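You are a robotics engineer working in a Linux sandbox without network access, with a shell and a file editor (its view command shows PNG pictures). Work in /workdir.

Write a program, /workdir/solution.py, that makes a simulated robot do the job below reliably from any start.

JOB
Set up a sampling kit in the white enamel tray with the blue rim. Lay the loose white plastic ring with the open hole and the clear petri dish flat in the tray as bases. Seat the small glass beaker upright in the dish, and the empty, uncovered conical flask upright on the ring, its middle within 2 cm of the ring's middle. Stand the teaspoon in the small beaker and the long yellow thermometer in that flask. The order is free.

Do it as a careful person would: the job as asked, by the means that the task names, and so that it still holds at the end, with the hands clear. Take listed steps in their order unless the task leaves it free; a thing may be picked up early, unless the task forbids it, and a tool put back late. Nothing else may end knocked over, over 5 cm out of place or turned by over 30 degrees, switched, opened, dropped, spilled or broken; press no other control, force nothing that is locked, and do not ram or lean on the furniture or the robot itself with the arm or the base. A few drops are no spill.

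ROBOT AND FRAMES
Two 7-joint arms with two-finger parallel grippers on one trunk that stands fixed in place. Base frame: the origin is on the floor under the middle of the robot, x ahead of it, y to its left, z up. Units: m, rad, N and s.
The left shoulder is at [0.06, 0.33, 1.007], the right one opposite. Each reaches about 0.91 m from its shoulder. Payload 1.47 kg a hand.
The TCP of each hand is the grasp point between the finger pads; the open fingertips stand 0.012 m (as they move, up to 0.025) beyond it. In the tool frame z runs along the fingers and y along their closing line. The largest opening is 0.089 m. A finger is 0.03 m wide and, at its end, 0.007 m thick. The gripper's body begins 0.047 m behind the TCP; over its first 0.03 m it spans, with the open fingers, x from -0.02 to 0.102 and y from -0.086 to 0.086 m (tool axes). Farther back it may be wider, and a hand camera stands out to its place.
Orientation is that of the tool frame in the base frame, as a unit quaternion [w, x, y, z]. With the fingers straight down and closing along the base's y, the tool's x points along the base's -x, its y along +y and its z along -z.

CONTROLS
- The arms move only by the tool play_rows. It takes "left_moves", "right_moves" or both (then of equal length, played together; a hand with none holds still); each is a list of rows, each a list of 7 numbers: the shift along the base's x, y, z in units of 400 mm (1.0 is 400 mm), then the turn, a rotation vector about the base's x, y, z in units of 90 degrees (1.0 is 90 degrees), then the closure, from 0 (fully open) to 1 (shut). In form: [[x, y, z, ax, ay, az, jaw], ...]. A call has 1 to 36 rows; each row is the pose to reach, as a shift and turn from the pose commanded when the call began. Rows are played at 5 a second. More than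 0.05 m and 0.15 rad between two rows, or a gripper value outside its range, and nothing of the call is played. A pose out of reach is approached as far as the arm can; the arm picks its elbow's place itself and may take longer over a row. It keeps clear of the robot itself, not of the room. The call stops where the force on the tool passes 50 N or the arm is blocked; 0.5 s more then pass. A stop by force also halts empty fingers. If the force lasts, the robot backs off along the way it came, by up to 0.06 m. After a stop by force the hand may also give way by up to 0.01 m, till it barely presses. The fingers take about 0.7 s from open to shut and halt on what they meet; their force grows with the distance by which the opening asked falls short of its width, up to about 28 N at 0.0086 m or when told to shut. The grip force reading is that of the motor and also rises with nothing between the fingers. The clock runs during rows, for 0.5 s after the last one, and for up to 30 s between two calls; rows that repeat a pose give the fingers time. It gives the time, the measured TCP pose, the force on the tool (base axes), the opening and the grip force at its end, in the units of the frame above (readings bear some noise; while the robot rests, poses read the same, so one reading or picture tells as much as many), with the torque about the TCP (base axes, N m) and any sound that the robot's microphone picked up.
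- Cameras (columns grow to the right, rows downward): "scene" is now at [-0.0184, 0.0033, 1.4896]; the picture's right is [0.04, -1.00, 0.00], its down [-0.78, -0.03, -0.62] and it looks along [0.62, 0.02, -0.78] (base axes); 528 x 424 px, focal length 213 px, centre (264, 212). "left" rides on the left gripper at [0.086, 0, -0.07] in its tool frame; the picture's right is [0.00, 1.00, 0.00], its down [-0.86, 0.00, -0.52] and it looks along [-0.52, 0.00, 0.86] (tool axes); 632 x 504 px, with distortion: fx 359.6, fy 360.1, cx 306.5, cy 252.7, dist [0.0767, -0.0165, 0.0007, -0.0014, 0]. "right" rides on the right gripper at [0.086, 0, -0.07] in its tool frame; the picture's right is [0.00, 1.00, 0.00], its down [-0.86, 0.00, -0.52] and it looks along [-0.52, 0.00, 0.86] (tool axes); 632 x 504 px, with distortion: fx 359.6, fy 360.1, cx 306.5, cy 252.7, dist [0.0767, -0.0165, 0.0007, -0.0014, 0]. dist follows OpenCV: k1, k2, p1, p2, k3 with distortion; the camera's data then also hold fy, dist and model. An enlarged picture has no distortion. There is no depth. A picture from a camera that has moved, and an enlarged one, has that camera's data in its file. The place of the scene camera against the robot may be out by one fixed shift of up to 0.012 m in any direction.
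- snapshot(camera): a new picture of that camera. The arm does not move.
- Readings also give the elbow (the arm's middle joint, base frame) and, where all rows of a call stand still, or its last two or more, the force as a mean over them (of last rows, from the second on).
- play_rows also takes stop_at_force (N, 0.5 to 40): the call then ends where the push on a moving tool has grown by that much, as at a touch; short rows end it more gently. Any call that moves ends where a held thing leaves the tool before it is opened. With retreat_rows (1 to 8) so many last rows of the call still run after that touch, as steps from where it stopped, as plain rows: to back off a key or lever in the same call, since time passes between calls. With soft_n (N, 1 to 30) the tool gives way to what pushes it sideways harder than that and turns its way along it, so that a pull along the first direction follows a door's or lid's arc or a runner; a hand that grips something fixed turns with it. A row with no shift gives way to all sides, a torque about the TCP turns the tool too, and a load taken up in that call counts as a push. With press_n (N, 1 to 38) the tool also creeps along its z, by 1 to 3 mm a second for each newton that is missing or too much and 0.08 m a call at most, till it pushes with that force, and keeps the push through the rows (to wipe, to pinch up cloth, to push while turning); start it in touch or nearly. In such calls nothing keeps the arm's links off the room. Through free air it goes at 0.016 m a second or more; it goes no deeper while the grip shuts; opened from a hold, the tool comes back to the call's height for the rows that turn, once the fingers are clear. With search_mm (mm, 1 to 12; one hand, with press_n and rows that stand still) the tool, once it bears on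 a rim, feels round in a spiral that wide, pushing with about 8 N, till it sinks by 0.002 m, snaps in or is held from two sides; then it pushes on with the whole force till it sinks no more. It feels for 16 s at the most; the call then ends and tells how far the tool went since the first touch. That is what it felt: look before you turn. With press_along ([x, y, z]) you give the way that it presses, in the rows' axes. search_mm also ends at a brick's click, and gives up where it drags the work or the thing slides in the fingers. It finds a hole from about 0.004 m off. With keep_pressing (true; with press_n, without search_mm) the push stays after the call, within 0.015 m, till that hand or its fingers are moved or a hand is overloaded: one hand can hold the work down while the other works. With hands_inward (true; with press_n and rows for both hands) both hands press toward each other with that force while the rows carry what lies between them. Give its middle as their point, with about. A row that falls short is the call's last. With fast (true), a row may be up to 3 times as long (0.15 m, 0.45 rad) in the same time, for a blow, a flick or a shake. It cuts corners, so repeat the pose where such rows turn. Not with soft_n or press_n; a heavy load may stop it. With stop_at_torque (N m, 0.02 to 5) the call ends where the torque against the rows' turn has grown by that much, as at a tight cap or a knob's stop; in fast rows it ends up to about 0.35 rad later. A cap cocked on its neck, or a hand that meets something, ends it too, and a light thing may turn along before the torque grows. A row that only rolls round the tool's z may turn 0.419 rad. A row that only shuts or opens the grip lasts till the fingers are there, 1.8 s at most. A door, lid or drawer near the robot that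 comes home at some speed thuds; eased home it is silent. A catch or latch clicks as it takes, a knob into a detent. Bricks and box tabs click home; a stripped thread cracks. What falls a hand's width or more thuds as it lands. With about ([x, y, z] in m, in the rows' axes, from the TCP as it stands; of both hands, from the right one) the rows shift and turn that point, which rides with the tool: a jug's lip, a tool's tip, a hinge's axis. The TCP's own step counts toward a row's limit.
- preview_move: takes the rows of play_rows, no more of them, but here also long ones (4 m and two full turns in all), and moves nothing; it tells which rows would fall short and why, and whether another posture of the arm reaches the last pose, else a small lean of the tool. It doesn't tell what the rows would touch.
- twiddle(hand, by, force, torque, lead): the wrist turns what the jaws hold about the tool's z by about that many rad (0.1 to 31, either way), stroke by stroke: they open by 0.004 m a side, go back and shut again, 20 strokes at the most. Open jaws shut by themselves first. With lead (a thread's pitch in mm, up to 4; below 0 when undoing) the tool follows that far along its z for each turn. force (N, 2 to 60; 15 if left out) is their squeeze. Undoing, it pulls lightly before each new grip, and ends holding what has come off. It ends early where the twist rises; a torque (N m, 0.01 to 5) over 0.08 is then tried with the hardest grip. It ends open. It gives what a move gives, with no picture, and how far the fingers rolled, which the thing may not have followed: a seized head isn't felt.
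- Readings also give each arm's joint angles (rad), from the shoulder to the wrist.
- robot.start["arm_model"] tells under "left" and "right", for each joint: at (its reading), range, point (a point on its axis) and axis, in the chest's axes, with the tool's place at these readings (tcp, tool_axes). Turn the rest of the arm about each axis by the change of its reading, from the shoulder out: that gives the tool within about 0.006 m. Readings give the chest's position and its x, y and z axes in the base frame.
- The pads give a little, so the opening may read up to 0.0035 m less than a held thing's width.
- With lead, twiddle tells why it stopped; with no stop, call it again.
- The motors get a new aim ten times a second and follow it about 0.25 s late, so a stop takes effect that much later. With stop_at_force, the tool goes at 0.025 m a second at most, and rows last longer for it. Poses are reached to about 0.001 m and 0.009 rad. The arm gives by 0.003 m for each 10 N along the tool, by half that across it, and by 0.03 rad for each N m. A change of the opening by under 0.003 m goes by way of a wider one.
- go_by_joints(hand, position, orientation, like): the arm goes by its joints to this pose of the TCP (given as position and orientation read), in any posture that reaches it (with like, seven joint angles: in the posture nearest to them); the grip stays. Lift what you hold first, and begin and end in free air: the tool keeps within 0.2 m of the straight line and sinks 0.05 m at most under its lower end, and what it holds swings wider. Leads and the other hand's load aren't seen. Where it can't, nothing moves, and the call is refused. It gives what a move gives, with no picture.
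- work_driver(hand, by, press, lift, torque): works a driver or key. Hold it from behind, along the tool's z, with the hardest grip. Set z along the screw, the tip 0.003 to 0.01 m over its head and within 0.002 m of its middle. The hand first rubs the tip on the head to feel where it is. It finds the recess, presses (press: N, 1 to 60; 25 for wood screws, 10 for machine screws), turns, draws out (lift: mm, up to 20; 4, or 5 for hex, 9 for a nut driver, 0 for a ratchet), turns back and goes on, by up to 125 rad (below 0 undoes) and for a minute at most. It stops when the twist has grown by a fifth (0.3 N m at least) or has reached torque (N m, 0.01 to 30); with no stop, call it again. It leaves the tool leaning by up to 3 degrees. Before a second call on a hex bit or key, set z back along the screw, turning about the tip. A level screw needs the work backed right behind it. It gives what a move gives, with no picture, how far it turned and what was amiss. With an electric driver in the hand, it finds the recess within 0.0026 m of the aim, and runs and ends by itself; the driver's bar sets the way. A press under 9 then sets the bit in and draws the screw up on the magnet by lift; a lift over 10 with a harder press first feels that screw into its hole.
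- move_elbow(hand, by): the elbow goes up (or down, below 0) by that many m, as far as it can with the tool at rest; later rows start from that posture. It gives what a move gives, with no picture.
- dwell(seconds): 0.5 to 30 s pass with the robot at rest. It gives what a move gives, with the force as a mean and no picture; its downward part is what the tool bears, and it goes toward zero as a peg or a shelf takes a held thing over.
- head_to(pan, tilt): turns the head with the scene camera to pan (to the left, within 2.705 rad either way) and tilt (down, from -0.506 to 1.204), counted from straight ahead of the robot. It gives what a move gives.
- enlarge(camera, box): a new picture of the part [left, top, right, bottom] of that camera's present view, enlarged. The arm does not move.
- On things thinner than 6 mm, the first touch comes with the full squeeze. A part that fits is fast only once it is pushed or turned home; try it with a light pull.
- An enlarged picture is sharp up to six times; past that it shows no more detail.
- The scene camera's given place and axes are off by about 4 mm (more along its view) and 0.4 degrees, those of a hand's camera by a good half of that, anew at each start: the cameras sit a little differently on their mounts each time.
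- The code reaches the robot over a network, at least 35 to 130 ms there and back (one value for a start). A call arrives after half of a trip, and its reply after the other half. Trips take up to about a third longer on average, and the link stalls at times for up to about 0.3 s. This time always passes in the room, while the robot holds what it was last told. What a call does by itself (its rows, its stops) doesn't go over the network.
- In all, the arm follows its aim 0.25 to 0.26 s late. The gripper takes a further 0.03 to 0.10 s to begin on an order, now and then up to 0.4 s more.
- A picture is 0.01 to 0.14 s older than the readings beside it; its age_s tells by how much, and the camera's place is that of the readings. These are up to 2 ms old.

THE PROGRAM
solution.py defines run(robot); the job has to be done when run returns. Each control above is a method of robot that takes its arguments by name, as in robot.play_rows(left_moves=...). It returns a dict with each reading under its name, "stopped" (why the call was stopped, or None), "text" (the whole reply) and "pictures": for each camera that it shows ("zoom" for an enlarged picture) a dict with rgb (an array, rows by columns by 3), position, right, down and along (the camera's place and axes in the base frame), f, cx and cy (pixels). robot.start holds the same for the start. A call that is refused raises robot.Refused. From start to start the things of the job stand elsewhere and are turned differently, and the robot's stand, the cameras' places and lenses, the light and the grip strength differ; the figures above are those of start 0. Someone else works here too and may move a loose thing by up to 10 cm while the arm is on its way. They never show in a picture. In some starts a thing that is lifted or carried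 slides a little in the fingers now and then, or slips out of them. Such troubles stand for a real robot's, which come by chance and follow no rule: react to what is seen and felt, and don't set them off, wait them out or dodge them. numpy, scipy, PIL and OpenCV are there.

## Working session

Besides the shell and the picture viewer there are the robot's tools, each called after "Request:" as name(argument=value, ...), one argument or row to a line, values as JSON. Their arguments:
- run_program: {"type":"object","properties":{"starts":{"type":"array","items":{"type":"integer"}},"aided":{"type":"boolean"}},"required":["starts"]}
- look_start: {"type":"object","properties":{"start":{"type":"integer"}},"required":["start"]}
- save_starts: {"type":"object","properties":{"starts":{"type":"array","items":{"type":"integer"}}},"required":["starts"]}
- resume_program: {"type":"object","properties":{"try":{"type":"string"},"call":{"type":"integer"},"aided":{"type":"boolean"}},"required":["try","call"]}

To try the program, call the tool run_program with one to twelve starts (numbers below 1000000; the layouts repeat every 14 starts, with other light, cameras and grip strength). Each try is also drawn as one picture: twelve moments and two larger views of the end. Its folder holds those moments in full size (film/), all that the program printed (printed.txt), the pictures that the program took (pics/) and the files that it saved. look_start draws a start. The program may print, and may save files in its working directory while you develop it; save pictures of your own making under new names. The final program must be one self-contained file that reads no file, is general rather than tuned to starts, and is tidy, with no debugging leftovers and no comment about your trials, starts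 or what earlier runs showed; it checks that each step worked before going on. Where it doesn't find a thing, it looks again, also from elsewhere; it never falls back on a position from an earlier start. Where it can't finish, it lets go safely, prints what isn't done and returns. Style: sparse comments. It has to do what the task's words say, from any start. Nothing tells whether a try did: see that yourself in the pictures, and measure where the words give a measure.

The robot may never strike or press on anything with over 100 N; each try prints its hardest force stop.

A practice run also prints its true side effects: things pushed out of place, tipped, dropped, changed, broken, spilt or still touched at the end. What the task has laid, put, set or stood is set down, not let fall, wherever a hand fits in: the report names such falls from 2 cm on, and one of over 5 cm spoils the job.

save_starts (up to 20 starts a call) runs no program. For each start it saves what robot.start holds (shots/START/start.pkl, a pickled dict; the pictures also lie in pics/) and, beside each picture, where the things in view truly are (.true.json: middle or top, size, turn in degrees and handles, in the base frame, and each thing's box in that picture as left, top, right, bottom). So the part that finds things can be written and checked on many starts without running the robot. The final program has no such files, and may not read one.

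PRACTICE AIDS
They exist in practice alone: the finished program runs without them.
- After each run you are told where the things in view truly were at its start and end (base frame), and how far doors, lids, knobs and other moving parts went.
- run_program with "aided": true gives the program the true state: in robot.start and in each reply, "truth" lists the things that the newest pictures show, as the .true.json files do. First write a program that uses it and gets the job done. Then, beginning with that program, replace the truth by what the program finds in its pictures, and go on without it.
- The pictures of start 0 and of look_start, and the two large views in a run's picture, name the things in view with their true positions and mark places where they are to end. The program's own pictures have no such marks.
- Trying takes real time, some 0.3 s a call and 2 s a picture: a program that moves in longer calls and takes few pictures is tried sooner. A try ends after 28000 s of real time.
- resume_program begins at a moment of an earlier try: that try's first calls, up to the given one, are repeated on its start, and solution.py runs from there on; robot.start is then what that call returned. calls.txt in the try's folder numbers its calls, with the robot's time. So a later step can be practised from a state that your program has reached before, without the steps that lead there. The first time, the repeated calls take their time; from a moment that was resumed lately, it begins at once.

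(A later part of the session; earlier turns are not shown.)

```bash
cd /workdir/dev; cat p5_job.py
```

```text
# Where in the tray the two bases are wanted.
SPOT = {"dish": (-0.035, 0.11), "ring": (-0.035, -0.08)}
# The opening of the fingers before a grip, and the least and most that a true hold reads.
GRIP = {
    "dish": (0.026, 0.002, 0.012),
    "ring": (0.064, 0.036, 0.054),
    "beaker": (WIDE, 0.06, 0.08),
    "flask": (0.07, 0.026, 0.042),
    "spoon": (0.03, 0.001, 0.014),
    "thermometer": (0.03, 0.004, 0.013),
}
# How far from its lower end a rod is taken, the hand's tilt, and the cost.
# Near its neck the spoon's handle stands high enough to get well between the pads.
ROD_HOLDS = {
    "spoon": [(0.091, -28, 0), (0.091, -21, 0.8)],
    "thermometer": [(along, tilt, abs(along - 0.205) / 0.03 + abs(tilt) / 15)
                    for along in (0.17, 0.185, 0.205, 0.225, 0.245, 0.265) for tilt in (0, -15, 15, -30)],
}
# The hand's tilt, the height of the hold and its cost. From the side, the pads get under the beaker's lip.
GLASS_HOLDS = {
    "beaker": [(60, 0.064, 0), (75, 0.064, 0.4), (90, 0.064, 0.8), (15, 0.07, 2), (30, 0.072, 2), (0, 0.068, 2.4)],
    "flask": [(tilt, 0.122, abs(tilt - 30) / 40) for tilt in (0, 15, 30, 45, 60, 90, 105)],
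}
# The heights over its seat at which a thing is looked at on its way down.
STATIONS = {"dish": (0.055, 0.018), "beaker": (0.075, 0.018), "spoon": (0.121, 0.06, 0.018),
            "ring": (0.055, 0.018), "flask": (0.08, 0.018), "thermometer": (0.17, 0.11, 0.018)}
# How far off its seat a thing may be let down.
SLACK = {"beaker": 0.008, "flask": 0.004, "dish": 0.0025, "ring": 0.004, None: 0.008}
# Points of the bench that each hand looks at, with its direction and tilt.
SIGHTS = {"left": (((0.55, 0.24), 0, 50), ((0.58, -0.04), -50, 56)),
          "right": (((0.55, -0.14), 0, 48), ((0.58, 0.12), 45, 58))}

# A low hold has the fingertips on the ground.
Hold = namedtuple("Hold", "pose cost low")


def tips_at(name, point, R):
    """The tool's pose that has its pads round a point and the lowest fingertip at its height."""
    sunk = fingertip(GRIP[name][0]) * -R[2, 2] + 0.015 * abs(R[2, 0])
    return Pose(point + sunk * UP - 0.015 * R[:, 2] * [1, 1, 0], R)


def rod_holds(name, rod, ground, any_way):
    """Holds from which a rod can be stood in its vessel, or any that will move it."""
    holds, length, slope = ROD_HOLDS[name], BODY[name][-1][1], 90 - lean(rod.axis)
    if any_way:
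        holds = [(along, tilt, abs(along - length / 2) / 0.03 + abs(tilt) / 15)
                 for along in np.arange(0.06, length - 0.01, 0.015) for tilt in (0, -15, 15, -30)]
    for (along, tilt, cost), side, flip in product(holds, (0, 0.007, -0.007), (1, -1)[:1 + any_way]):
        R = attitude(bearing(flip * rod.axis), tilt + flip * slope * (abs(slope) > 4))
        point = rod.foot + along * rod.axis + side * R[:, 1]
        low = point[2] < ground + 0.02
        pose = tips_at(name, np.r_[point[:2], ground if low else point[2] - 0.012], R)
        yield Hold(pose, cost + abs(side) / 0.004, low)


def round_holds(name, thing, ground):
    """Holds on the wall of a base or round a glass, turned along with it where it leans."""
    spin, level = swing(UP, thing.axis), lean(thing.axis) < 4
    yaws = np.arange(-180, 180, 15) + (0 if level else bearing(thing.axis))
    if name in SPOT:
        low, radius = level and thing.foot[2] < ground + 0.007, 0.0425 if name == "dish" else 0.046
        for yaw, side, tilt in product(yaws, (1, -1), (0, 8)):
            R = attitude(yaw, tilt)
            pose = tips_at(name, side * radius * R[:, 1] + (ground - thing.foot[2] if low else 0.006) * UP, R)
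            yield Hold(Pose(thing.foot + spin @ pose.p, spin @ R), tilt / 4, low)
    else:
        _, top, radius = BODY[name][-1]
        for yaw, (tilt, height, cost) in product(yaws, GLASS_HOLDS[name]):
            pose = Pose(thing.foot + height * thing.axis, spin @ attitude(yaw, tilt))
            mouth = heading(tilt) @ [top - height, radius, 0]
            if tilt < 80 or not level:
                yield Hold(backed(pose, max(mouth - PALM, 0)), cost, False)


class Transfer:
    """Brings one thing onto or into its base, or into a pose that is given."""

    def __init__(self, eyes, name, place=None, fussy=False):
        self.eyes, self.room, self.name, self.place, self.fussy = eyes, eyes.room, name, place, fussy
        self.base = BASE[name] if place is None else None
        self.laid = name in RODS and place is not None
        self.stations = (0.055,) if self.laid else STATIONS[name]
        self.lift = (0.055 + SAG.get(name, 0)) * UP
        self.opening, _, self.width = GRIP[name]
        self.arm, self.origin, self.grasped, self.held = None, None, None, None
        self.drop, self.trail, self.aside = None, [], np.zeros(3)

    @property
    def seat(self):
        if self.base is None:
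            return self.place.foot
        return self.room.things[self.base].foot + BEARS[self.base][0] * UP + self.aside

    def placing(self, held, yaw, height=0.0):
        """The tool's pose, facing yaw, that has a held thing so high over its seat."""
        if self.laid:
            R = attitude(bearing(self.place.axis * held.axis[0]))
            return holding(held, R, Thing(self.seat + height * UP, self.place.axis))
        slant, back = {"beaker": (14, 0), "flask": (4, 0.005)}.get(self.base, (0, 0))
        axis = turn(np.radians(slant) * heading(yaw + 90)) @ UP
        R = attitude(yaw, np.degrees(np.arctan2(held.axis[0], -held.axis[2])))
        pose = holding(held, R, Thing(self.seat, axis))
        if self.base == "beaker":
            # The fingertips dip into the middle of the mouth.
            back = np.clip((pose.p - self.seat) @ heading(yaw) + 0.001, -0.012, 0.015)
        return shifted(pose, height * axis - back * heading(yaw))

    def plan_drop(self, arm, held, state):
        """A way to the seat: the poses that lead over it, and the hand's direction there."""
        name = self.name
        skip = (name, "bench") if name in SPOT or self.laid else (name,)
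        if self.base == "beaker":
            skip += (self.base,)
        load = np.vstack([body_points(name, held) @ turn([0, slip, 0]) for slip in (-0.15, 0, 0.15)])
        if name in SAG and lean(self.room.things[name].axis) < 45:
            load = np.vstack([load, load - SAG[name] * held.axis])
        options = []
        for yaw in [0] if self.laid else range(-180, 180, 15):
            over, pose = self.placing(held, yaw, self.stations[0]), self.placing(held, yaw)
            if arm.within_reach(pose) and arm.within_reach(over):
                gap = arm.hand_gap([pose, backed(pose, 0.03), over], Leg(pose, self.opening, skip))
                spin = np.linalg.norm(turn_between(state[0].R, pose.R))
                in_the_way = (heading(yaw) @ heading(bearing(self.seat))) ** 2 * (2 if name in RODS else 1)
                if gap > 0.002:
                    options.append((arm.strain(pose) + spin / 4 + 0.01 / gap + in_the_way, yaw, over, pose))
        for _, yaw, over, pose in sorted(options, key=lambda option: option[0])[:6]:
            then = [Leg(pose, self.width, skip, None, 0.002),
                    Leg(backed(pose, 0.08), self.opening, skip, None, 0.002)]
            # A rod that is carried level may droop in the fingers.
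            poses, _ = arm.route(over, state, then, self.base in MOUTH,
                                 opening=self.width, skip=(name,), load=load, margin=0.006)
            if poses:
                return poses, yaw
        return None

    def plan(self):
        """The arm and the hold that bring the thing to its seat, and the way to that hold."""
        name, thing = self.name, self.room.things[self.name]
        ground = self.room.ground(middle_of(name, thing))
        holds = rod_holds(name, thing, ground, self.laid) if name in RODS else round_holds(name, thing, ground)
        options = []
        for hold, arm in product(holds, self.eyes.arms):
            if not arm.within_reach(hold.pose):
                continue
            held, facing = in_tool(thing, hold.pose), bearing(self.seat - arm.shoulder)
            ends = [self.placing(held, facing + off) for off in (0, 90, -90)]
            ends = [pose for pose in ends if arm.within_reach(pose)]
            leg = Leg(hold.pose, self.opening, (name, "bench") if hold.low else (name,), None, 0.002)
            gap = arm.hand_gap([backed(hold.pose, d) for d in (0, 0.02, 0.05)], leg) if ends else 0
            if gap > leg.margin:
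                cost = hold.cost + arm.strain(hold.pose) + min(map(arm.strain, ends)) + 0.012 / gap
                options.append((cost + 0.5 * (self.arm is arm.other), arm, hold, held, leg))
        for _, arm, hold, held, leg in sorted(options, key=lambda option: option[0])[:30]:
            then = [leg, leg._replace(to=shifted(hold.pose, self.lift), opening=self.width)]
            poses, state = arm.route(backed(hold.pose, 0.09), then=then, opening=self.opening)
            self.drop = poses and self.plan_drop(arm, held, state)
            if self.drop:
                return arm, hold, poses
        return None

    def reach(self):
        """Brings a hand's fingers round the thing where it is now seen to be."""
        name, eyes = self.name, self.eyes
        for _ in range(6):
            plan = self.plan()
            if plan is None and self.arm:
                self.arm.park()
                plan = self.plan()
            if plan is None:
                return None
            arm, hold, poses = plan
            arm.other.park()
            self.arm, arm.jaw = arm, 1 - self.opening / WIDE
            arm.move(poses)
            before = self.room.things[name]
            now = eyes.follow(name, [eyes.shoot(arm)])
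            if apart(now.foot, before.foot) > 0.008 or now.axis @ before.axis < 0.998:
                continue
            spin = swing(before.axis, now.axis)
            pose = Pose(now.foot + spin @ (hold.pose.p - before.foot), spin @ hold.pose.R)
            arm.move([backed(pose, 0.075)])
            blocked = arm.feel((0.069 if hold.low else 0.075) * pose.R[:, 2], 0.005)
            if not blocked and eyes.still_there(name, [eyes.shoot(arm)]):
                return hold
            arm.move([backed(pose, 0.12)], 0.015)
            eyes.follow(name, [eyes.shoot(arm)])
        raise Trouble(f"the {name} does not stay put")

    def take(self, hold):
        name, arm, (opening, least, most) = self.name, self.arm, GRIP[self.name]
        if hold.low:
            if not arm.feel(-0.014 * UP, 0.001):
                raise Trouble(f"no ground is felt at the {name}")
            if name in SPOT:
                spare = 0.002 + fingertip((least + most) / 2) - fingertip(opening)
                arm.move([shifted(arm.aim, spare * UP)])
        self.origin = self.room.things[name]
        self.grasped = self.held = in_tool(self.origin, arm.pose)
        self.width = arm.grip(0.0)
        if not least < self.width < most:
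            raise Trouble(f"the {name} was missed")
        self.trail = [shifted(arm.aim, self.lift)]
        arm.move(self.trail, 0.015)
        self.check_grip()
        self.eyes.fallen.pop(name, None)

    def check_grip(self):
        if self.arm.read("opening") < GRIP[self.name][1] / 2:
            raise Slipped(f"the {self.name} has slipped out")
        if self.fussy and self.name == "spoon" and self.arm.read("opening") < 0.005:
            raise Trouble("the spoon has rolled onto its edge")

    def look(self, views):
        """Measures how the thing now sits in the fingers."""
        name, arm = self.name, self.arm
        self.check_grip()
        fit = self.eyes.in_hand(name, views, arm.pose, self.grasped, self.held)
        if fit.score < (0.24 if name == "thermometer" else 0.14):
            raise Trouble(f"the {name} is not to be seen in the hand")
        self.room.things[name], self.held = fit.thing, in_tool(fit.thing, arm.pose)

    def in_mouth(self):
        vessel, rod = self.room.things[self.base], self.room.things[self.name]
        mouth = vessel.foot + BODY[self.base][-1][1] * UP
        along = (mouth - rod.foot)[2] / rod.axis[2]
        return along < 0 or apart(rod.foot + along * rod.axis, mouth) < MOUTH[self.base]

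    def align(self, yaw, height):
        """Brings the thing over its seat by sight, and tells whether a small move did it."""
        name, arm, eyes, length = self.name, self.arm, self.eyes, BODY[self.name][-1][1]
        for _ in range(3):
            views = [eyes.shoot(arm), eyes.overview(self.seat + (height + length) / 2 * UP, max(0.2, 0.8 * length))]
            self.look(views[1:] if name == "spoon" else views)
            if self.base:
                eyes.follow(self.base, views, 0.006 * (height < self.stations[0]))
            pose = self.placing(self.held, yaw, height)
            miss = apart(self.room.things[name].foot, in_room(self.held, pose).foot)
            if miss > 0.03 or (self.base in MOUTH and not self.in_mouth()):
                return False
            arm.move([pose], 0.008, 0.03)
            if miss < SLACK[self.base]:
                return True
        return miss < 2 * SLACK[self.base]

    def lower(self, yaw):
        """Lowers the thing station by station, and tells whether it has come to bear on its seat."""
        arm, last = self.arm, self.stations[-1]
        if self.laid:
            return arm.feel(-(last + 0.015) * UP, 0.002, 2.0)
        for height, lower in zip(self.stations, self.stations[1:]):
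            if not self.align(yaw, height):
                return False
            if arm.feel(self.placing(self.held, yaw, lower).p - arm.aim.p, 0.004, 2.0):
                return False
        if not self.align(yaw, last):
            return False
        way = self.placing(self.held, yaw).p - arm.aim.p
        touched = arm.feel(way + 0.03 * unit(way), 0.001, 2.0)
        if touched and self.base == "dish":
            # A small circle nudges the light dish to the middle under the beaker.
            middle = shifted(arm.aim, 0.002 * UP)
            arm.play([middle, *(shifted(middle, 0.003 * heading(a)) for a in range(0, 391, 30)), middle])
            touched = arm.feel(-0.015 * UP, 0.001, 2.0)
        above = (in_room(self.held, arm.pose).foot - self.seat)[2]
        return touched and above < (0.012 if self.name in RODS else 0.006)

    def put(self):
        name, arm, eyes = self.name, self.arm, self.eyes
        if self.base in MOUTH:
            eyes.offered.add(name)
        for attempt, aside in enumerate((0, 0, *(0.004 * heading(45 + 90 * k) for k in (0, 2, 1, 3)))):
            self.aside = aside
            drop = self.plan_drop(arm, self.held, (arm.pose, arm.joints))
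            if drop is None and attempt:
                raise Trouble(f"there is no way on with the {name}")
            poses, yaw = drop or self.drop
            arm.move(poses, 0.03, 0.1)
            self.trail += poses
            if self.lower(yaw):
                break
            thing = in_room(self.held, arm.pose)
            rise = self.seat[2] + self.stations[0] + 0.01 - thing.foot[2]
            way = thing.axis / thing.axis[2] if self.base in MOUTH else UP
            self.trail.append(shifted(arm.aim, max(rise, 0.005) * way))
            arm.move(self.trail[-1:], 0.008)
        else:
            raise Trouble(f"the {name} does not go onto its seat")
        self.room.things[name], self.trail = in_room(self.held, arm.pose), []
        arm.grip(0.018 if self.base == "beaker" else self.opening)
        arm.move([backed(arm.aim, 0.09)], 0.012)
        views = [eyes.shoot(arm), eyes.overview(middle_of(name, self.room.things[name]))]
        if self.base not in MOUTH:
            eyes.follow(name, views)
        elif not eyes.stands_in(name, views):
            raise Trouble(f"the {name} is not to be seen in the {self.base}")
        if name == "beaker":
            eyes.check_beaker(views)

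    def put_back(self):
        """Sets the thing down where it was taken from, by the way that it came."""
        arm = self.arm
        over = holding(self.held, self.trail[0].R, self.origin._replace(foot=self.origin.foot + self.lift))
        self.eyes.offered.discard(self.name)
        arm.play(arm.rows(self.trail[:0:-1] + [over], 0.015, 0.07))
        if not arm.feel((self.room.bench - arm.aim.p[2]) * UP, 0.002, 2.0):
            raise Trouble(f"nothing is felt under the {self.name}")
        self.room.things[self.name] = in_room(self.held, arm.pose)

    def withdraw(self):
        arm = self.arm
        arm.grip(self.opening)
        arm.move([shifted(arm.aim, 0.08 * unit(UP - arm.aim.R[:, 2]))], 0.012)

    def carry(self, hold):
        try:
            self.take(hold)
            self.put()
        except Trouble as trouble:
            if self.trail and not isinstance(trouble, Slipped):
                self.put_back()
            raise

    def run(self):
        """Tells whether any arm could bring the thing there."""
        try:
            hold = self.reach()
            if hold:
                self.carry(hold)
        except Trouble as trouble:
            if self.trail:
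                reach = 0.13 if isinstance(trouble, Slipped) else 0.04
                self.eyes.fallen[self.name] = middle_of(self.name, in_room(self.held, self.arm.pose)), reach
            if self.arm:
                self.withdraw()
            raise
        if self.arm:
            self.arm.park()
        return hold is not None


class Job:
    def __init__(self, link):
        self.room = Room()
        left, right = self.arms = [Arm(link, side, self.room) for side in ("left", "right")]
        left.other, right.other = right, left
        self.eyes = Eyes(link, self.room, self.arms)
        self.surveys, self.spots, self.tries = 0, {}, dict.fromkeys(ORDER, 0)

    def unfold(self):
        for arm in self.arms:
            aside = Pose(arm.shoulder + [0.3, -0.03 * arm.outward, 0.245], attitude(-150 * arm.outward))
            arm.move([aside, arm.home])

    def survey(self):
        """Looks the bench over with both hands, each time from other places."""
        room, views = self.room, []
        swerve = (0, 1, -1, 0.5, -0.5)[self.surveys % 5]
        self.surveys += 1
        for arm in self.arms:
            arm.park()
        for arm in self.arms:
            arm.jaw = 0.0
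            for (x, y), yaw, tilt in SIGHTS[arm.side]:
                point = np.array([x - 0.03 * abs(swerve), y + 0.04 * swerve, room.bench])
                poses, _ = arm.route(looking_at(point, yaw + 15 * swerve, tilt, 0.52))
                if poses:
                    arm.move(poses)
                    views.append(self.eyes.shoot(arm))
            arm.park()
        self.eyes.take_bearings(views)
        views.append(self.eyes.overview(room.tray.p + 0.08 * UP, 0.28))
        views += [self.eyes.overview(room.things[name].foot + 0.08 * UP, 0.125) for name in MOUTH if self.done(name)]
        self.eyes.survey(views)

    def done(self, name):
        room = self.room
        thing = room.things.get(name)
        if thing is None:
            return False
        if name in SPOT:
            return lean(thing.axis) < 4 and room.from_rim(thing.foot) < -BODY[name][0][2] - 0.02
        if not self.done(BASE[name]):
            return False
        offset = apart(thing.foot, room.things[BASE[name]].foot)
        if name in RODS:
            return lean(thing.axis) < 50 and offset < 0.045
        return lean(thing.axis) < 4 and offset < 0.012

    def set_right(self, name):
        """Whether a thing is done; a bare base that lies far off its spot gets another try."""
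        if not self.done(name):
            return False
        if name not in SPOT or self.tries[name] > 3 or any(self.done(top) for top in MOUTH if BASE[top] == name):
            return True
        return name in self.spots and apart(self.room.things[name].foot, self.spots[name].foot) < 0.03

    def free_spot(self, name, wish, in_tray):
        """The place near a wished one where a thing has room to stand."""
        room = self.room
        places = room.resting(None, patch(wish[:2], 0.2, 0.005))
        free = room.gap(places + 0.008 * UP, (name, "bench")) - BODY[name][0][2]
        allowed = (free > 0.003) & (places[:, 0] > WORK_AREA[0][0] + 0.08)
        if in_tray:
            allowed &= room.from_rim(places) < 0
        cost = np.linalg.norm((places - wish)[:, :2], axis=1) + 4 * np.maximum(0.02 - free, 0)
        return Thing(places[np.argmin(cost + 9 * ~allowed)], UP)

    def free_bed(self, name, wish):
        """The pose near a wished place in which a rod lies free for the hand."""
        room, beds = self.room, []
        for place, yaw in product(room.resting(None, patch(wish[:2], (0.1, 0.25), 0.025)), range(-90, 91, 30)):
            rod = Thing(place + LYING[name][0] * UP - BODY[name][-1][1] / 2 * heading(yaw), heading(yaw))
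            pose = next(rod_holds(name, rod, place[2], False)).pose
            points = np.vstack([body_points(name, rod), pose.p + hand_points(GRIP[name][0]) @ pose.R.T])
            gap = min(room.gap(points, (name, "bench")).min(), rod.foot[0] - WORK_AREA[0][0])
            beds.append((apart(place, wish) + abs(yaw) / 600 + 30 * max(0.02 - gap, 0), rod))
        return min(beds, key=lambda bed: bed[0])[1]

    def step(self, name):
        """Brings a thing to its place, or else to where it is easier to take."""
        tray, middle = self.room.tray, np.array([0.5, 0.0, self.room.bench])
        self.tries[name] += 1
        if name in SPOT:
            self.spots[name] = self.free_spot(name, tray.p + tray.R @ np.r_[SPOT[name], 0], True)
        if Transfer(self.eyes, name, self.spots.get(name), self.tries[name] < 4).run():
            return
        place = self.free_bed(name, (tray.p + middle) / 2) if name in RODS else self.free_spot(name, middle, False)
        if not Transfer(self.eyes, name, place).run():
            self.tries[name] += 2
            raise Trouble(f"no arm can bring the {name} to its place")

    def next_step(self):
        """The first thing that can be placed now; one that keeps failing waits for the others."""
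        ready = [name for name in ORDER if name in self.room.things and not self.set_right(name)
                 and (name in SPOT or self.set_right(BASE[name])) and self.tries[name] < 10]
        return min(ready, key=lambda name: self.tries[name] // 5, default=None)

    def make_round(self):
        """Takes step after step, until none is left or a thing that was placed seems amiss."""
        placed = set()
        while (name := self.next_step()) and name not in placed:
            placed.update(filter(self.set_right, ORDER))
            self.step(name)

    def work(self):
        self.unfold()
        for _ in range(12):
            try:
                for _ in range(4):
                    self.survey()
                    if all(name in self.room.things for name in ORDER):
                        break
                if all(map(self.done, ORDER)):
                    return
                if not self.next_step():
                    break
                self.make_round()
            except Trouble as trouble:
                print("Looking again:", trouble)
        for arm in self.arms:
            with suppress(Trouble):
                arm.park()
        print("Not done:", ", ".join(name for name in ORDER if not self.done(name)))


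def run(robot):
    Job(Link(robot)).work()
```

```bash
cd /workdir/dev; cat p1_geom.py p2_arm.py
```

```text
"""Sets up the sampling kit in the enamel tray.

Things are found by fitting their known outlines to the pictures. Every arm path is first
played through on a model of the arm and checked against what has been found.
"""
from collections import namedtuple
from contextlib import suppress
from copy import copy
from functools import lru_cache, partial
from itertools import product

import cv2
import numpy as np
from scipy.spatial.transform import Rotation

UP = np.array([0.0, 0.0, 1.0])
WIDE = 0.0888
# How far behind the TCP a held thing may reach.
PALM = 0.041
FAR = 0.11
CAMERA_AT = np.array([0.086, 0.0, -0.07])
CAMERA_AXES = np.array([[0, 1, 0], [-0.8551, 0, -0.5185], [-0.5185, 0, 0.8551]]).T

TRAY_HALF = np.array([0.145, 0.1995])
TRAY_CORNER = 0.028
TRAY_HEIGHT = 0.04
TRAY_WALL = 0.018
TRAY_FLOOR = 0.004
SCREEN_HEIGHT = 0.1
WORK_AREA = np.array([[0.33, -0.36], [0.86, 0.62]])

# Bodies as stacks of cylinders along their axis: from, to, radius.
BODY = {
    "ring": [(0, 0.013, 0.069)],
    "dish": [(0, 0.014, 0.044)],
    "beaker": [(0, 0.096, 0.038)],
    "flask": [(0, 0.04, 0.042), (0.04, 0.07, 0.035), (0.07, 0.1, 0.026), (0.1, 0.145, 0.019)],
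    "spoon": [(0, 0.048, 0.015), (0.048, 0.14, 0.006)],
    "thermometer": [(0, 0.3, 0.006)],
    "large beaker": [(0, 0.2, 0.076)],
    "eyewash": [(0, 0.2, 0.02), (0.2, 0.29, 0.036)],
    "eyewash lever": [(0.11, 0.2, 0.014)],
}

ORDER = ("dish", "beaker", "spoon", "ring", "flask", "thermometer")
RODS = ("spoon", "thermometer")
BASE = {"beaker": "dish", "spoon": "beaker", "flask": "ring", "thermometer": "flask"}
# How high above its foot a base bears what stands in or on it, and how far from its axis.
BEARS = {"dish": (0.004, 0.01), "ring": (0.013, 0.035), "beaker": (0.003, 0.034), "flask": (0.003, 0.038)}
MOUTH = {"beaker": 0.037, "flask": 0.016}
# How far a glass can slide down between the pads and still be held.
SAG = {"beaker": 0.024, "flask": 0.045}

Pose = namedtuple("Pose", "p R")
Thing = namedtuple("Thing", "foot axis face", defaults=(UP,))


class Trouble(Exception):
    """A step did not work out; the job is looked over and the step tried anew."""


class Slipped(Trouble):
    """A thing has left the fingers."""


def unit(v):
    return v / np.linalg.norm(v, axis=-1, keepdims=True)


def turn(vector):
    return cv2.Rodrigues(np.asarray(vector, float))[0]


def turn_between(start, end):
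    return cv2.Rodrigues(end @ start.T)[0].ravel()


def swing(a, b):
    """The shortest turn that takes direction a to direction b."""
    normal = np.cross(a, b)
    size = np.linalg.norm(normal)
    return turn(normal / size * np.arctan2(size, a @ b)) if size > 1e-9 else np.eye(3)


def heading(degrees):
    return np.array([np.cos(np.radians(degrees)), np.sin(np.radians(degrees)), 0.0])


def bearing(v):
    return np.degrees(np.arctan2(v[1], v[0]))


def apart(a, b):
    return float(np.linalg.norm((a - b)[:2]))


def lean(axis):
    return np.degrees(np.arccos(np.clip(axis[2], -1, 1)))


def attitude(yaw, tilt=0.0):
    """Tool axes with the camera's side facing yaw and the fingers swung out that way by tilt."""
    out, t = heading(yaw), np.radians(tilt)
    x, z = out * np.cos(t) + UP * np.sin(t), out * np.sin(t) - UP * np.cos(t)
    return np.column_stack([x, np.cross(z, x), z])


def shifted(pose, shift):
    return Pose(pose.p + shift, pose.R)


def backed(pose, distance):
    return shifted(pose, -distance * pose.R[:, 2])


def looking_at(point, yaw, tilt, distance):
    R = attitude(yaw, tilt)
    return Pose(point - R @ (CAMERA_AT + distance * CAMERA_AXES[:, 2]), R)


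def middle_of(name, thing):
    return thing.foot + BODY[name][-1][1] / 2 * thing.axis


def in_tool(thing, pose):
    return Thing(pose.R.T @ (thing.foot - pose.p), pose.R.T @ thing.axis, pose.R.T @ thing.face)


def in_room(thing, pose):
    return Thing(pose.p + pose.R @ thing.foot, pose.R @ thing.axis, pose.R @ thing.face)


def holding(held, R, goal):
    """The tool's pose, near the axes R, that brings a held thing to its goal."""
    R = swing(R @ held.axis, goal.axis) @ R
    return Pose(goal.foot - R @ held.foot, R)


def between(start, end, step, angle, eased=False):
    shift, spin = end.p - start.p, turn_between(start.R, end.R)
    count = max(np.linalg.norm(shift) / step, np.linalg.norm(spin) / angle, 1e-3)
    count = int(np.ceil(count * (1.35 if eased else 1)))
    parts = np.arange(1, count + 1) / count
    if eased:
        parts = parts - 0.35 * np.sin(2 * np.pi * parts) / (2 * np.pi)
    return [Pose(start.p + s * shift, turn(s * spin) @ start.R) for s in parts]


def across(axis):
    first = unit(np.cross(axis, np.eye(3)[np.argmin(np.abs(axis))]))
    return first, np.cross(axis, first)


def fingertip(opening):
    """How far the fingertips stand beyond the TCP; the linkage swings them out as they shut."""
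    return np.sqrt(0.055 ** 2 - (opening / 2 - 0.009) ** 2) - 0.030


def box_points(low, high, step):
    lines = [np.linspace(a, b, int(np.ceil(abs(b - a) / step)) + 1) for a, b in zip(low, high)]
    grid = np.array(list(product(*lines)))
    return grid[(np.isclose(grid, low) | np.isclose(grid, high)).any(axis=1)]


def hand_parts(opening, step):
    """Points on the fingers, knuckles, body and camera of a hand, part by part."""
    tip, half = fingertip(opening), opening / 2
    side = [box_points((-0.015, half, tip - 0.026), (0.016, half + 0.007, tip), step),
            box_points((-0.016, half, tip - 0.058), (0.016, half + 0.016, tip - 0.026), step),
            box_points((-0.02, 0.02, -0.1), (0.02, max(half + 0.042, 0.064), -0.047), 1.5 * step)]
    return side + [part * [1, -1, 1] for part in side] + [
        box_points((-0.038, -0.05, -0.15), (0.038, 0.05, -0.08), 1.8 * step),
        box_points((-0.06, -0.02, -0.145), (-0.038, 0.02, -0.095), 1.8 * step),
        box_points((0.068, -0.018, -0.092), (0.105, 0.018, -0.05), 1.5 * step)]


@lru_cache(64)
def hand_points(opening):
    return np.vstack(hand_parts(opening, 0.014))


def body_points(name, thing):
    first, second = across(thing.axis)
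    angles = np.linspace(0, 2 * np.pi, 16, endpoint=False)[:, None]
    round_ = np.cos(angles) * first + np.sin(angles) * second
    return np.vstack([thing.foot + h * thing.axis + radius * round_[::1 if radius > 0.01 else 4]
                      for low, high, radius in BODY[name]
                      for h in np.linspace(low, high, int((high - low) / 0.02) + 2)])


def corner_gap(a, b):
    return np.sqrt(np.maximum(a, 0) ** 2 + np.maximum(b, 0) ** 2) + np.minimum(np.maximum(a, b), 0)


class Room:
    """What has been found so far, and how far points are from it."""

    def __init__(self):
        self.bench = 0.85
        self.tray = None
        self.screen = None
        self.things = {}

    @property
    def floor(self):
        return self.bench + TRAY_FLOOR

    def from_rim(self, points):
        """Level distance from the tray's outer edge, below zero inside."""
        local = np.abs((points - self.tray.p) @ self.tray.R)[..., :2] - (TRAY_HALF - TRAY_CORNER)
        return corner_gap(local[..., 0], local[..., 1]) - TRAY_CORNER

    def from_screen(self, points):
        """Level distance from the low screen that ends the bench, below zero beyond it."""
        return (points - self.screen.p) @ self.screen.R[:, 1]

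    def ground(self, points):
        return np.where(self.from_rim(points) < 0, self.floor, self.bench)

    def resting(self, name, places):
        """Places lifted to what would bear a thing there."""
        heights, base = self.ground(places), self.things.get(BASE.get(name))
        if base is not None and name not in RODS:
            height, radius = BEARS[BASE[name]]
            on_base = np.linalg.norm((places - base.foot)[..., :2], axis=-1) < radius
            heights = np.where(on_base, base.foot[2] + height, heights)
        return places * [1, 1, 0] + heights[..., None] * UP

    def gap_to(self, name, points):
        thing = self.things[name]
        offset = points - thing.foot
        h = offset @ thing.axis
        r = np.sqrt(np.maximum(np.einsum("ij,ij->i", offset, offset) - h ** 2, 0))
        gaps = np.full(len(points), FAR)
        near = (r < 0.08 + FAR) & (h < BODY[name][-1][1] + FAR)
        r, h = r[near], h[near]
        gaps[near] = np.min([corner_gap(r - radius, np.maximum(low - h, h - high))
                             for low, high, radius in BODY[name]], axis=0)
        return gaps

    def gap(self, points, skip=()):
        if self.tray is None:
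            return corner_gap(0.27 - points[..., 0], points[..., 2] - self.bench - 0.26)
        height = points[..., 2] - self.bench
        rim, side = self.from_rim(points), self.from_screen(points)
        wall = TRAY_WALL * (1 - 0.3 * np.clip(height / TRAY_HEIGHT, 0, 1))
        clutter = np.where(points[..., 0] > self.tray.p[0] + 0.1, 0.4, 0.21)
        gaps = [corner_gap(np.maximum(rim, -wall - rim), height - TRAY_HEIGHT),
                corner_gap(np.maximum(side, -0.012 - side), height - SCREEN_HEIGHT),
                corner_gap(np.maximum(side + 0.06, 0.3 - points[..., 0]), height - clutter),
                corner_gap(WORK_AREA[1][0] - points[..., 0], height - 0.45)]
        gaps += [self.gap_to(name, points) for name in self.things if name not in skip]
        if "bench" not in skip:
            gaps.append(corner_gap(0.27 - points[..., 0], height))
        return np.min(gaps, axis=0)


Leg = namedtuple("Leg", "to opening skip load margin", defaults=(WIDE, (), None, 0.012))


class Link:
    """The line to the robot, with its latest readings."""

    def __init__(self, robot):
        self.robot, self.reading = robot, dict(robot.start)

    def call(self, name, **arguments):
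        try:
            reply = getattr(self.robot, name)(**arguments)
        except self.robot.Refused as refusal:
            raise Trouble(f"{name} was refused: {refusal}") from refusal
        self.reading.update(reply)
        return reply


class Arm:
    """One arm: its model for planning, and its commands."""

    def __init__(self, link, side, room):
        self.link, self.side, self.room = link, side, room
        start = link.reading
        model, chest = start["arm_model"][side], np.array(start["chest position"])
        self.zero, self.limits = np.array(model["at"]), np.array(model["range"])
        self.pivots, self.axes = np.array(model["point"]) + chest, unit(np.array(model["axis"]))
        self.tool = Pose(np.array(model["tcp"]) + chest, np.array(model["tool_axes"]).T)
        self.shoulder = self.pivots[0]
        self.outward = np.sign(self.shoulder[1])
        self.home = Pose(self.shoulder + [0.31, self.outward * 0.17, 0.21],
                         attitude(self.outward * 5, 25))
        self.posture = self.solve(np.array([-0.4, -0.8, 0, 2.2, 0, 1.2, 0]), self.home, 60)[0]
        self.aim, self.jaw, self.other = self.pose, 0.0, None

    def read(self, name):
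        return self.link.reading[f"{self.side}_{name}"]

    @property
    def pose(self):
        w, x, y, z = self.read("orientation")
        return Pose(np.array(self.read("position")), Rotation.from_quat([x, y, z, w]).as_matrix())

    @property
    def joints(self):
        return np.array(self.read("joint angles"))

    def forward(self, joints):
        R, shift = np.eye(3), np.zeros(3)
        pivots, axes = np.zeros((7, 3)), np.zeros((7, 3))
        for i, angle in enumerate(joints - self.zero):
            pivots[i], axes[i] = R @ self.pivots[i] + shift, R @ self.axes[i]
            R = R @ turn(self.axes[i] * angle)
            shift = pivots[i] - R @ self.pivots[i]
        return Pose(R @ self.tool.p + shift, R @ self.tool.R), pivots, axes

    def solve(self, joints, goal, rounds=5):
        for _ in range(rounds):
            pose, pivots, axes = self.forward(joints)
            error = np.r_[goal.p - pose.p, 0.3 * turn_between(pose.R, goal.R)]
            if np.linalg.norm(error) < 1e-3:
                return joints, pivots
            jacobian = np.vstack([np.cross(axes, pose.p - pivots).T, 0.3 * axes.T])
            step = jacobian.T @ np.linalg.solve(jacobian @ jacobian.T + 1e-4 * np.eye(6), error)
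            joints = joints + np.clip(step, -0.4, 0.4)
        return joints, None

    @staticmethod
    def link_balls(pivots):
        elbow, wrist, flange = pivots[3], pivots[4], pivots[6]
        centres = [elbow + s * (wrist - elbow) for s in (0, 0.25, 0.5, 0.75, 1)]
        return (np.array(centres + [(wrist + flange) / 2, flange]),
                np.array([0.08, 0.085, 0.075, 0.06, 0.055, 0.06, 0.045]))

    def balls(self):
        pose, pivots, _ = self.forward(self.joints)
        centres, radii = self.link_balls(pivots)
        hand = pose.p + np.array([[0, 0, -0.06], CAMERA_AT]) @ pose.R.T
        return np.vstack([centres, hand]), np.r_[radii, 0.095, 0.035]

    def outline(self):
        """Convex clouds of points that together cover the arm."""
        pose, (centres, radii) = self.pose, self.link_balls(self.forward(self.joints)[1])
        ball = unit(box_points(-np.ones(3), np.ones(3), 1))
        return ([pose.p + part @ pose.R.T for part in hand_parts(self.read("opening"), 1)]
                + [centre + radius * ball for centre, radius in zip(centres, radii)])

    def within_reach(self, pose):
        behind = pose.p - 0.247 * pose.R[:, 2] - self.shoulder
        along = behind @ pose.R[:, 2]
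        aside = np.sqrt(max(behind @ behind - along ** 2, 0))
        return np.hypot(along, aside - 0.076) < 0.642

    def strain(self, pose):
        """How far a pose takes the arm from an easy posture."""
        facing = unit((pose.R[:, 0] + pose.R[:, 2]) * [1, 1, 0])
        twist = np.arccos(np.clip(facing @ unit((pose.p - self.shoulder) * [1, 1, 0]), -1, 1))
        if twist > 2.5:
            return np.inf
        joints = self.solve(self.posture, pose, 10)[0]
        beyond = np.array([0.55 - joints[5], joints[3] - 2.4, 0.9 - joints[3], abs(joints[4]) - 1.2])
        return twist ** 2 / 3 + np.maximum(beyond, 0) @ [1.5, 3, 1.5, 0.5]

    def hand_gap(self, poses, leg):
        points = hand_points(round(leg.opening, 3))
        if leg.load is not None:
            points = np.vstack([points, leg.load])
        cloud = np.vstack([pose.p + points @ pose.R.T for pose in poses])
        return self.room.gap(cloud, leg.skip).min()

    def rehearse(self, legs, state=None):
        """Plays legs through on the model: the pose and joints at their end, or None."""
        pose, joints = state or (self.pose, self.joints)
        path = []
        for leg in legs:
            poses = between(pose, leg.to, 0.02, 0.09)
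            if not self.within_reach(leg.to) or self.hand_gap(poses, leg) < leg.margin:
                return None
            pose, path = leg.to, path + [(pose, leg.skip[:1]) for pose in poses]
        others, sizes = self.other.balls()
        for pose, skip in path:
            after, pivots = self.solve(joints, pose)
            room_left = np.minimum(after - self.limits[:, 0], self.limits[:, 1] - after)
            if (pivots is None or np.abs(after - joints).max() > 0.4 or room_left.min() < 0.12
                    or after[3] > 2.85 or pivots[3, 2] < self.shoulder[2] + 0.06):
                return None
            joints = after
            centres, radii = self.link_balls(pivots)
            if (self.room.gap(centres, skip) - radii).min() < 0.012:
                return None
            centres, radii = np.vstack([centres, pose.p]), np.r_[radii, 0.1]
            spacing = np.linalg.norm(centres[:, None] - others, axis=-1)
            if (spacing - sizes - radii[:, None]).min() < 0.0:
                return None
        return pose, joints

    def routes(self, start, goal, rear):
        """Ways through free air, the plainest first; to rear is to rise and turn before setting out."""
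        halfway = turn(turn_between(start.R, goal.R) / 2) @ start.R
        for part in (1, 0.7, 0.4) if rear else ():
            yield [shifted(goal, part * (start.p - goal.p) * [1, 1, 0]), goal]
        yield [goal]
        for rise in (0.0, 0.05, 0.1, 0.17):
            first = [shifted(start, rise * UP)] if rise else []
            height = max(start.p[2] + rise, goal.p[2])
            last = [shifted(goal, (height - goal.p[2]) * UP), goal]
            if rise:
                yield first + [goal]
                yield first + last
            for part, back in product((0.5, 0.2, 0.8), (0.06, 0.13)):
                by = start.p + rise * UP + part * (last[0].p - start.p - rise * UP) - [back, 0, 0]
                yield first + [Pose(by, halfway)] + last
        yield [backed(start, 0.08), backed(goal, 0.08), goal]
        yield [backed(start, 0.08), self.home, backed(goal, 0.08), goal]

    def route(self, goal, state=None, then=(), rear=False, **leg):
        """The first clear way to a goal from which further legs can be played, and their end."""
        state = state or (self.pose, self.joints)
        joints = state[1]
        for pose in between(state[0], goal, 0.08, 0.3):
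            joints = self.solve(joints, pose, 3)[0]
        if self.rehearse([Leg(goal, **leg), *then], (goal, joints)):
            for poses in self.routes(state[0], goal, rear):
                if "load" in leg and any(pose.p[0] < min(0.36, state[0].p[0]) for pose in poses):
                    continue
                end = self.rehearse([Leg(pose, **leg) for pose in poses] + list(then), state)
                if end:
                    return poses, end
        return None, None

    def play(self, poses, **options):
        """Plays poses as rows and tells why the call was stopped, if it was."""
        for first in range(0, len(poses), 36):
            part = poses[first:first + 36]
            rows = [[*((pose.p - self.aim.p) / 0.4).tolist(),
                     *(turn_between(self.aim.R, pose.R) / (np.pi / 2)).tolist(), self.jaw]
                    for pose in part]
            reply = self.link.call("play_rows", **{f"{self.side}_moves": rows}, **options)
            self.aim = self.pose if reply["stopped"] else part[-1]
            if "left the tool" in (reply["stopped"] or ""):
                raise Slipped(f"a thing slipped out of the {self.side} hand")
            if reply["stopped"]:
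                return reply["stopped"]
        return None

    def rows(self, poses, step, angle):
        return [row for start, end in zip([self.aim, *poses], poses)
                for row in between(start, end, step, angle, eased=True)]

    def move(self, poses, step=0.045, angle=0.14):
        stopped = self.play(self.rows(poses, step, angle))
        if stopped:
            raise Trouble(stopped)
        if np.linalg.norm(self.pose.p - poses[-1].p) > 0.012:
            self.aim = self.pose
            raise Trouble(f"the {self.side} arm fell short")

    def feel(self, shift, step=0.004, force=3.0):
        """Moves on until something is touched, and tells whether it was."""
        start, way = self.aim, unit(shift)
        stopped = self.play(between(start, shifted(start, shift), step, 1), stop_at_force=force)
        if stopped:
            self.aim = shifted(start, (self.pose.p - start.p) @ way * way)
        return bool(stopped)

    def grip(self, opening):
        self.jaw = float(np.clip(1 - opening / WIDE, 0, 1))
        self.play([self.aim] * 3)
        return self.read("opening")

    def swings_clear(self, joints):
        """Whether the arm can go by its joints from these to its resting posture."""
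        for part in np.linspace(0.05, 1, 25):
            pose, pivots, _ = self.forward(joints + part * (self.posture - joints))
            centres, radii = self.link_balls(pivots)
            if min(self.hand_gap([pose], Leg(pose)), (self.room.gap(centres) - radii).min()) < 0.02:
                return False
        return True

    def park(self):
        if np.linalg.norm(self.pose.p - self.home.p) > 0.01:
            leg = {"margin": 0.002, "opening": WIDE * (1 - self.jaw)}
            poses, _ = self.route(self.home, **leg)
            for back, rise in product((0, 0.05), (0, 0.06, 0.12, 0.2)):
                if poses is None:
                    pose = shifted(backed(self.pose, back), rise * UP)
                    end = self.rehearse([Leg(pose, **leg)])
                    poses = [pose] if end and self.swings_clear(end[1]) else None
            if poses is None:
                raise Trouble(f"no clear way back for the {self.side} arm")
            self.move(poses)
        if np.abs(self.joints - self.posture).max() > 0.3 or apart(self.pose.p, self.home.p) > 0.01:
            x, y, z, w = Rotation.from_matrix(self.home.R).as_quat().tolist()
            with suppress(Trouble):
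                self.link.call("go_by_joints", hand=self.side, position=self.home.p.tolist(),
                               orientation=[w, x, y, z], like=self.posture.tolist())
            self.aim = self.pose
```

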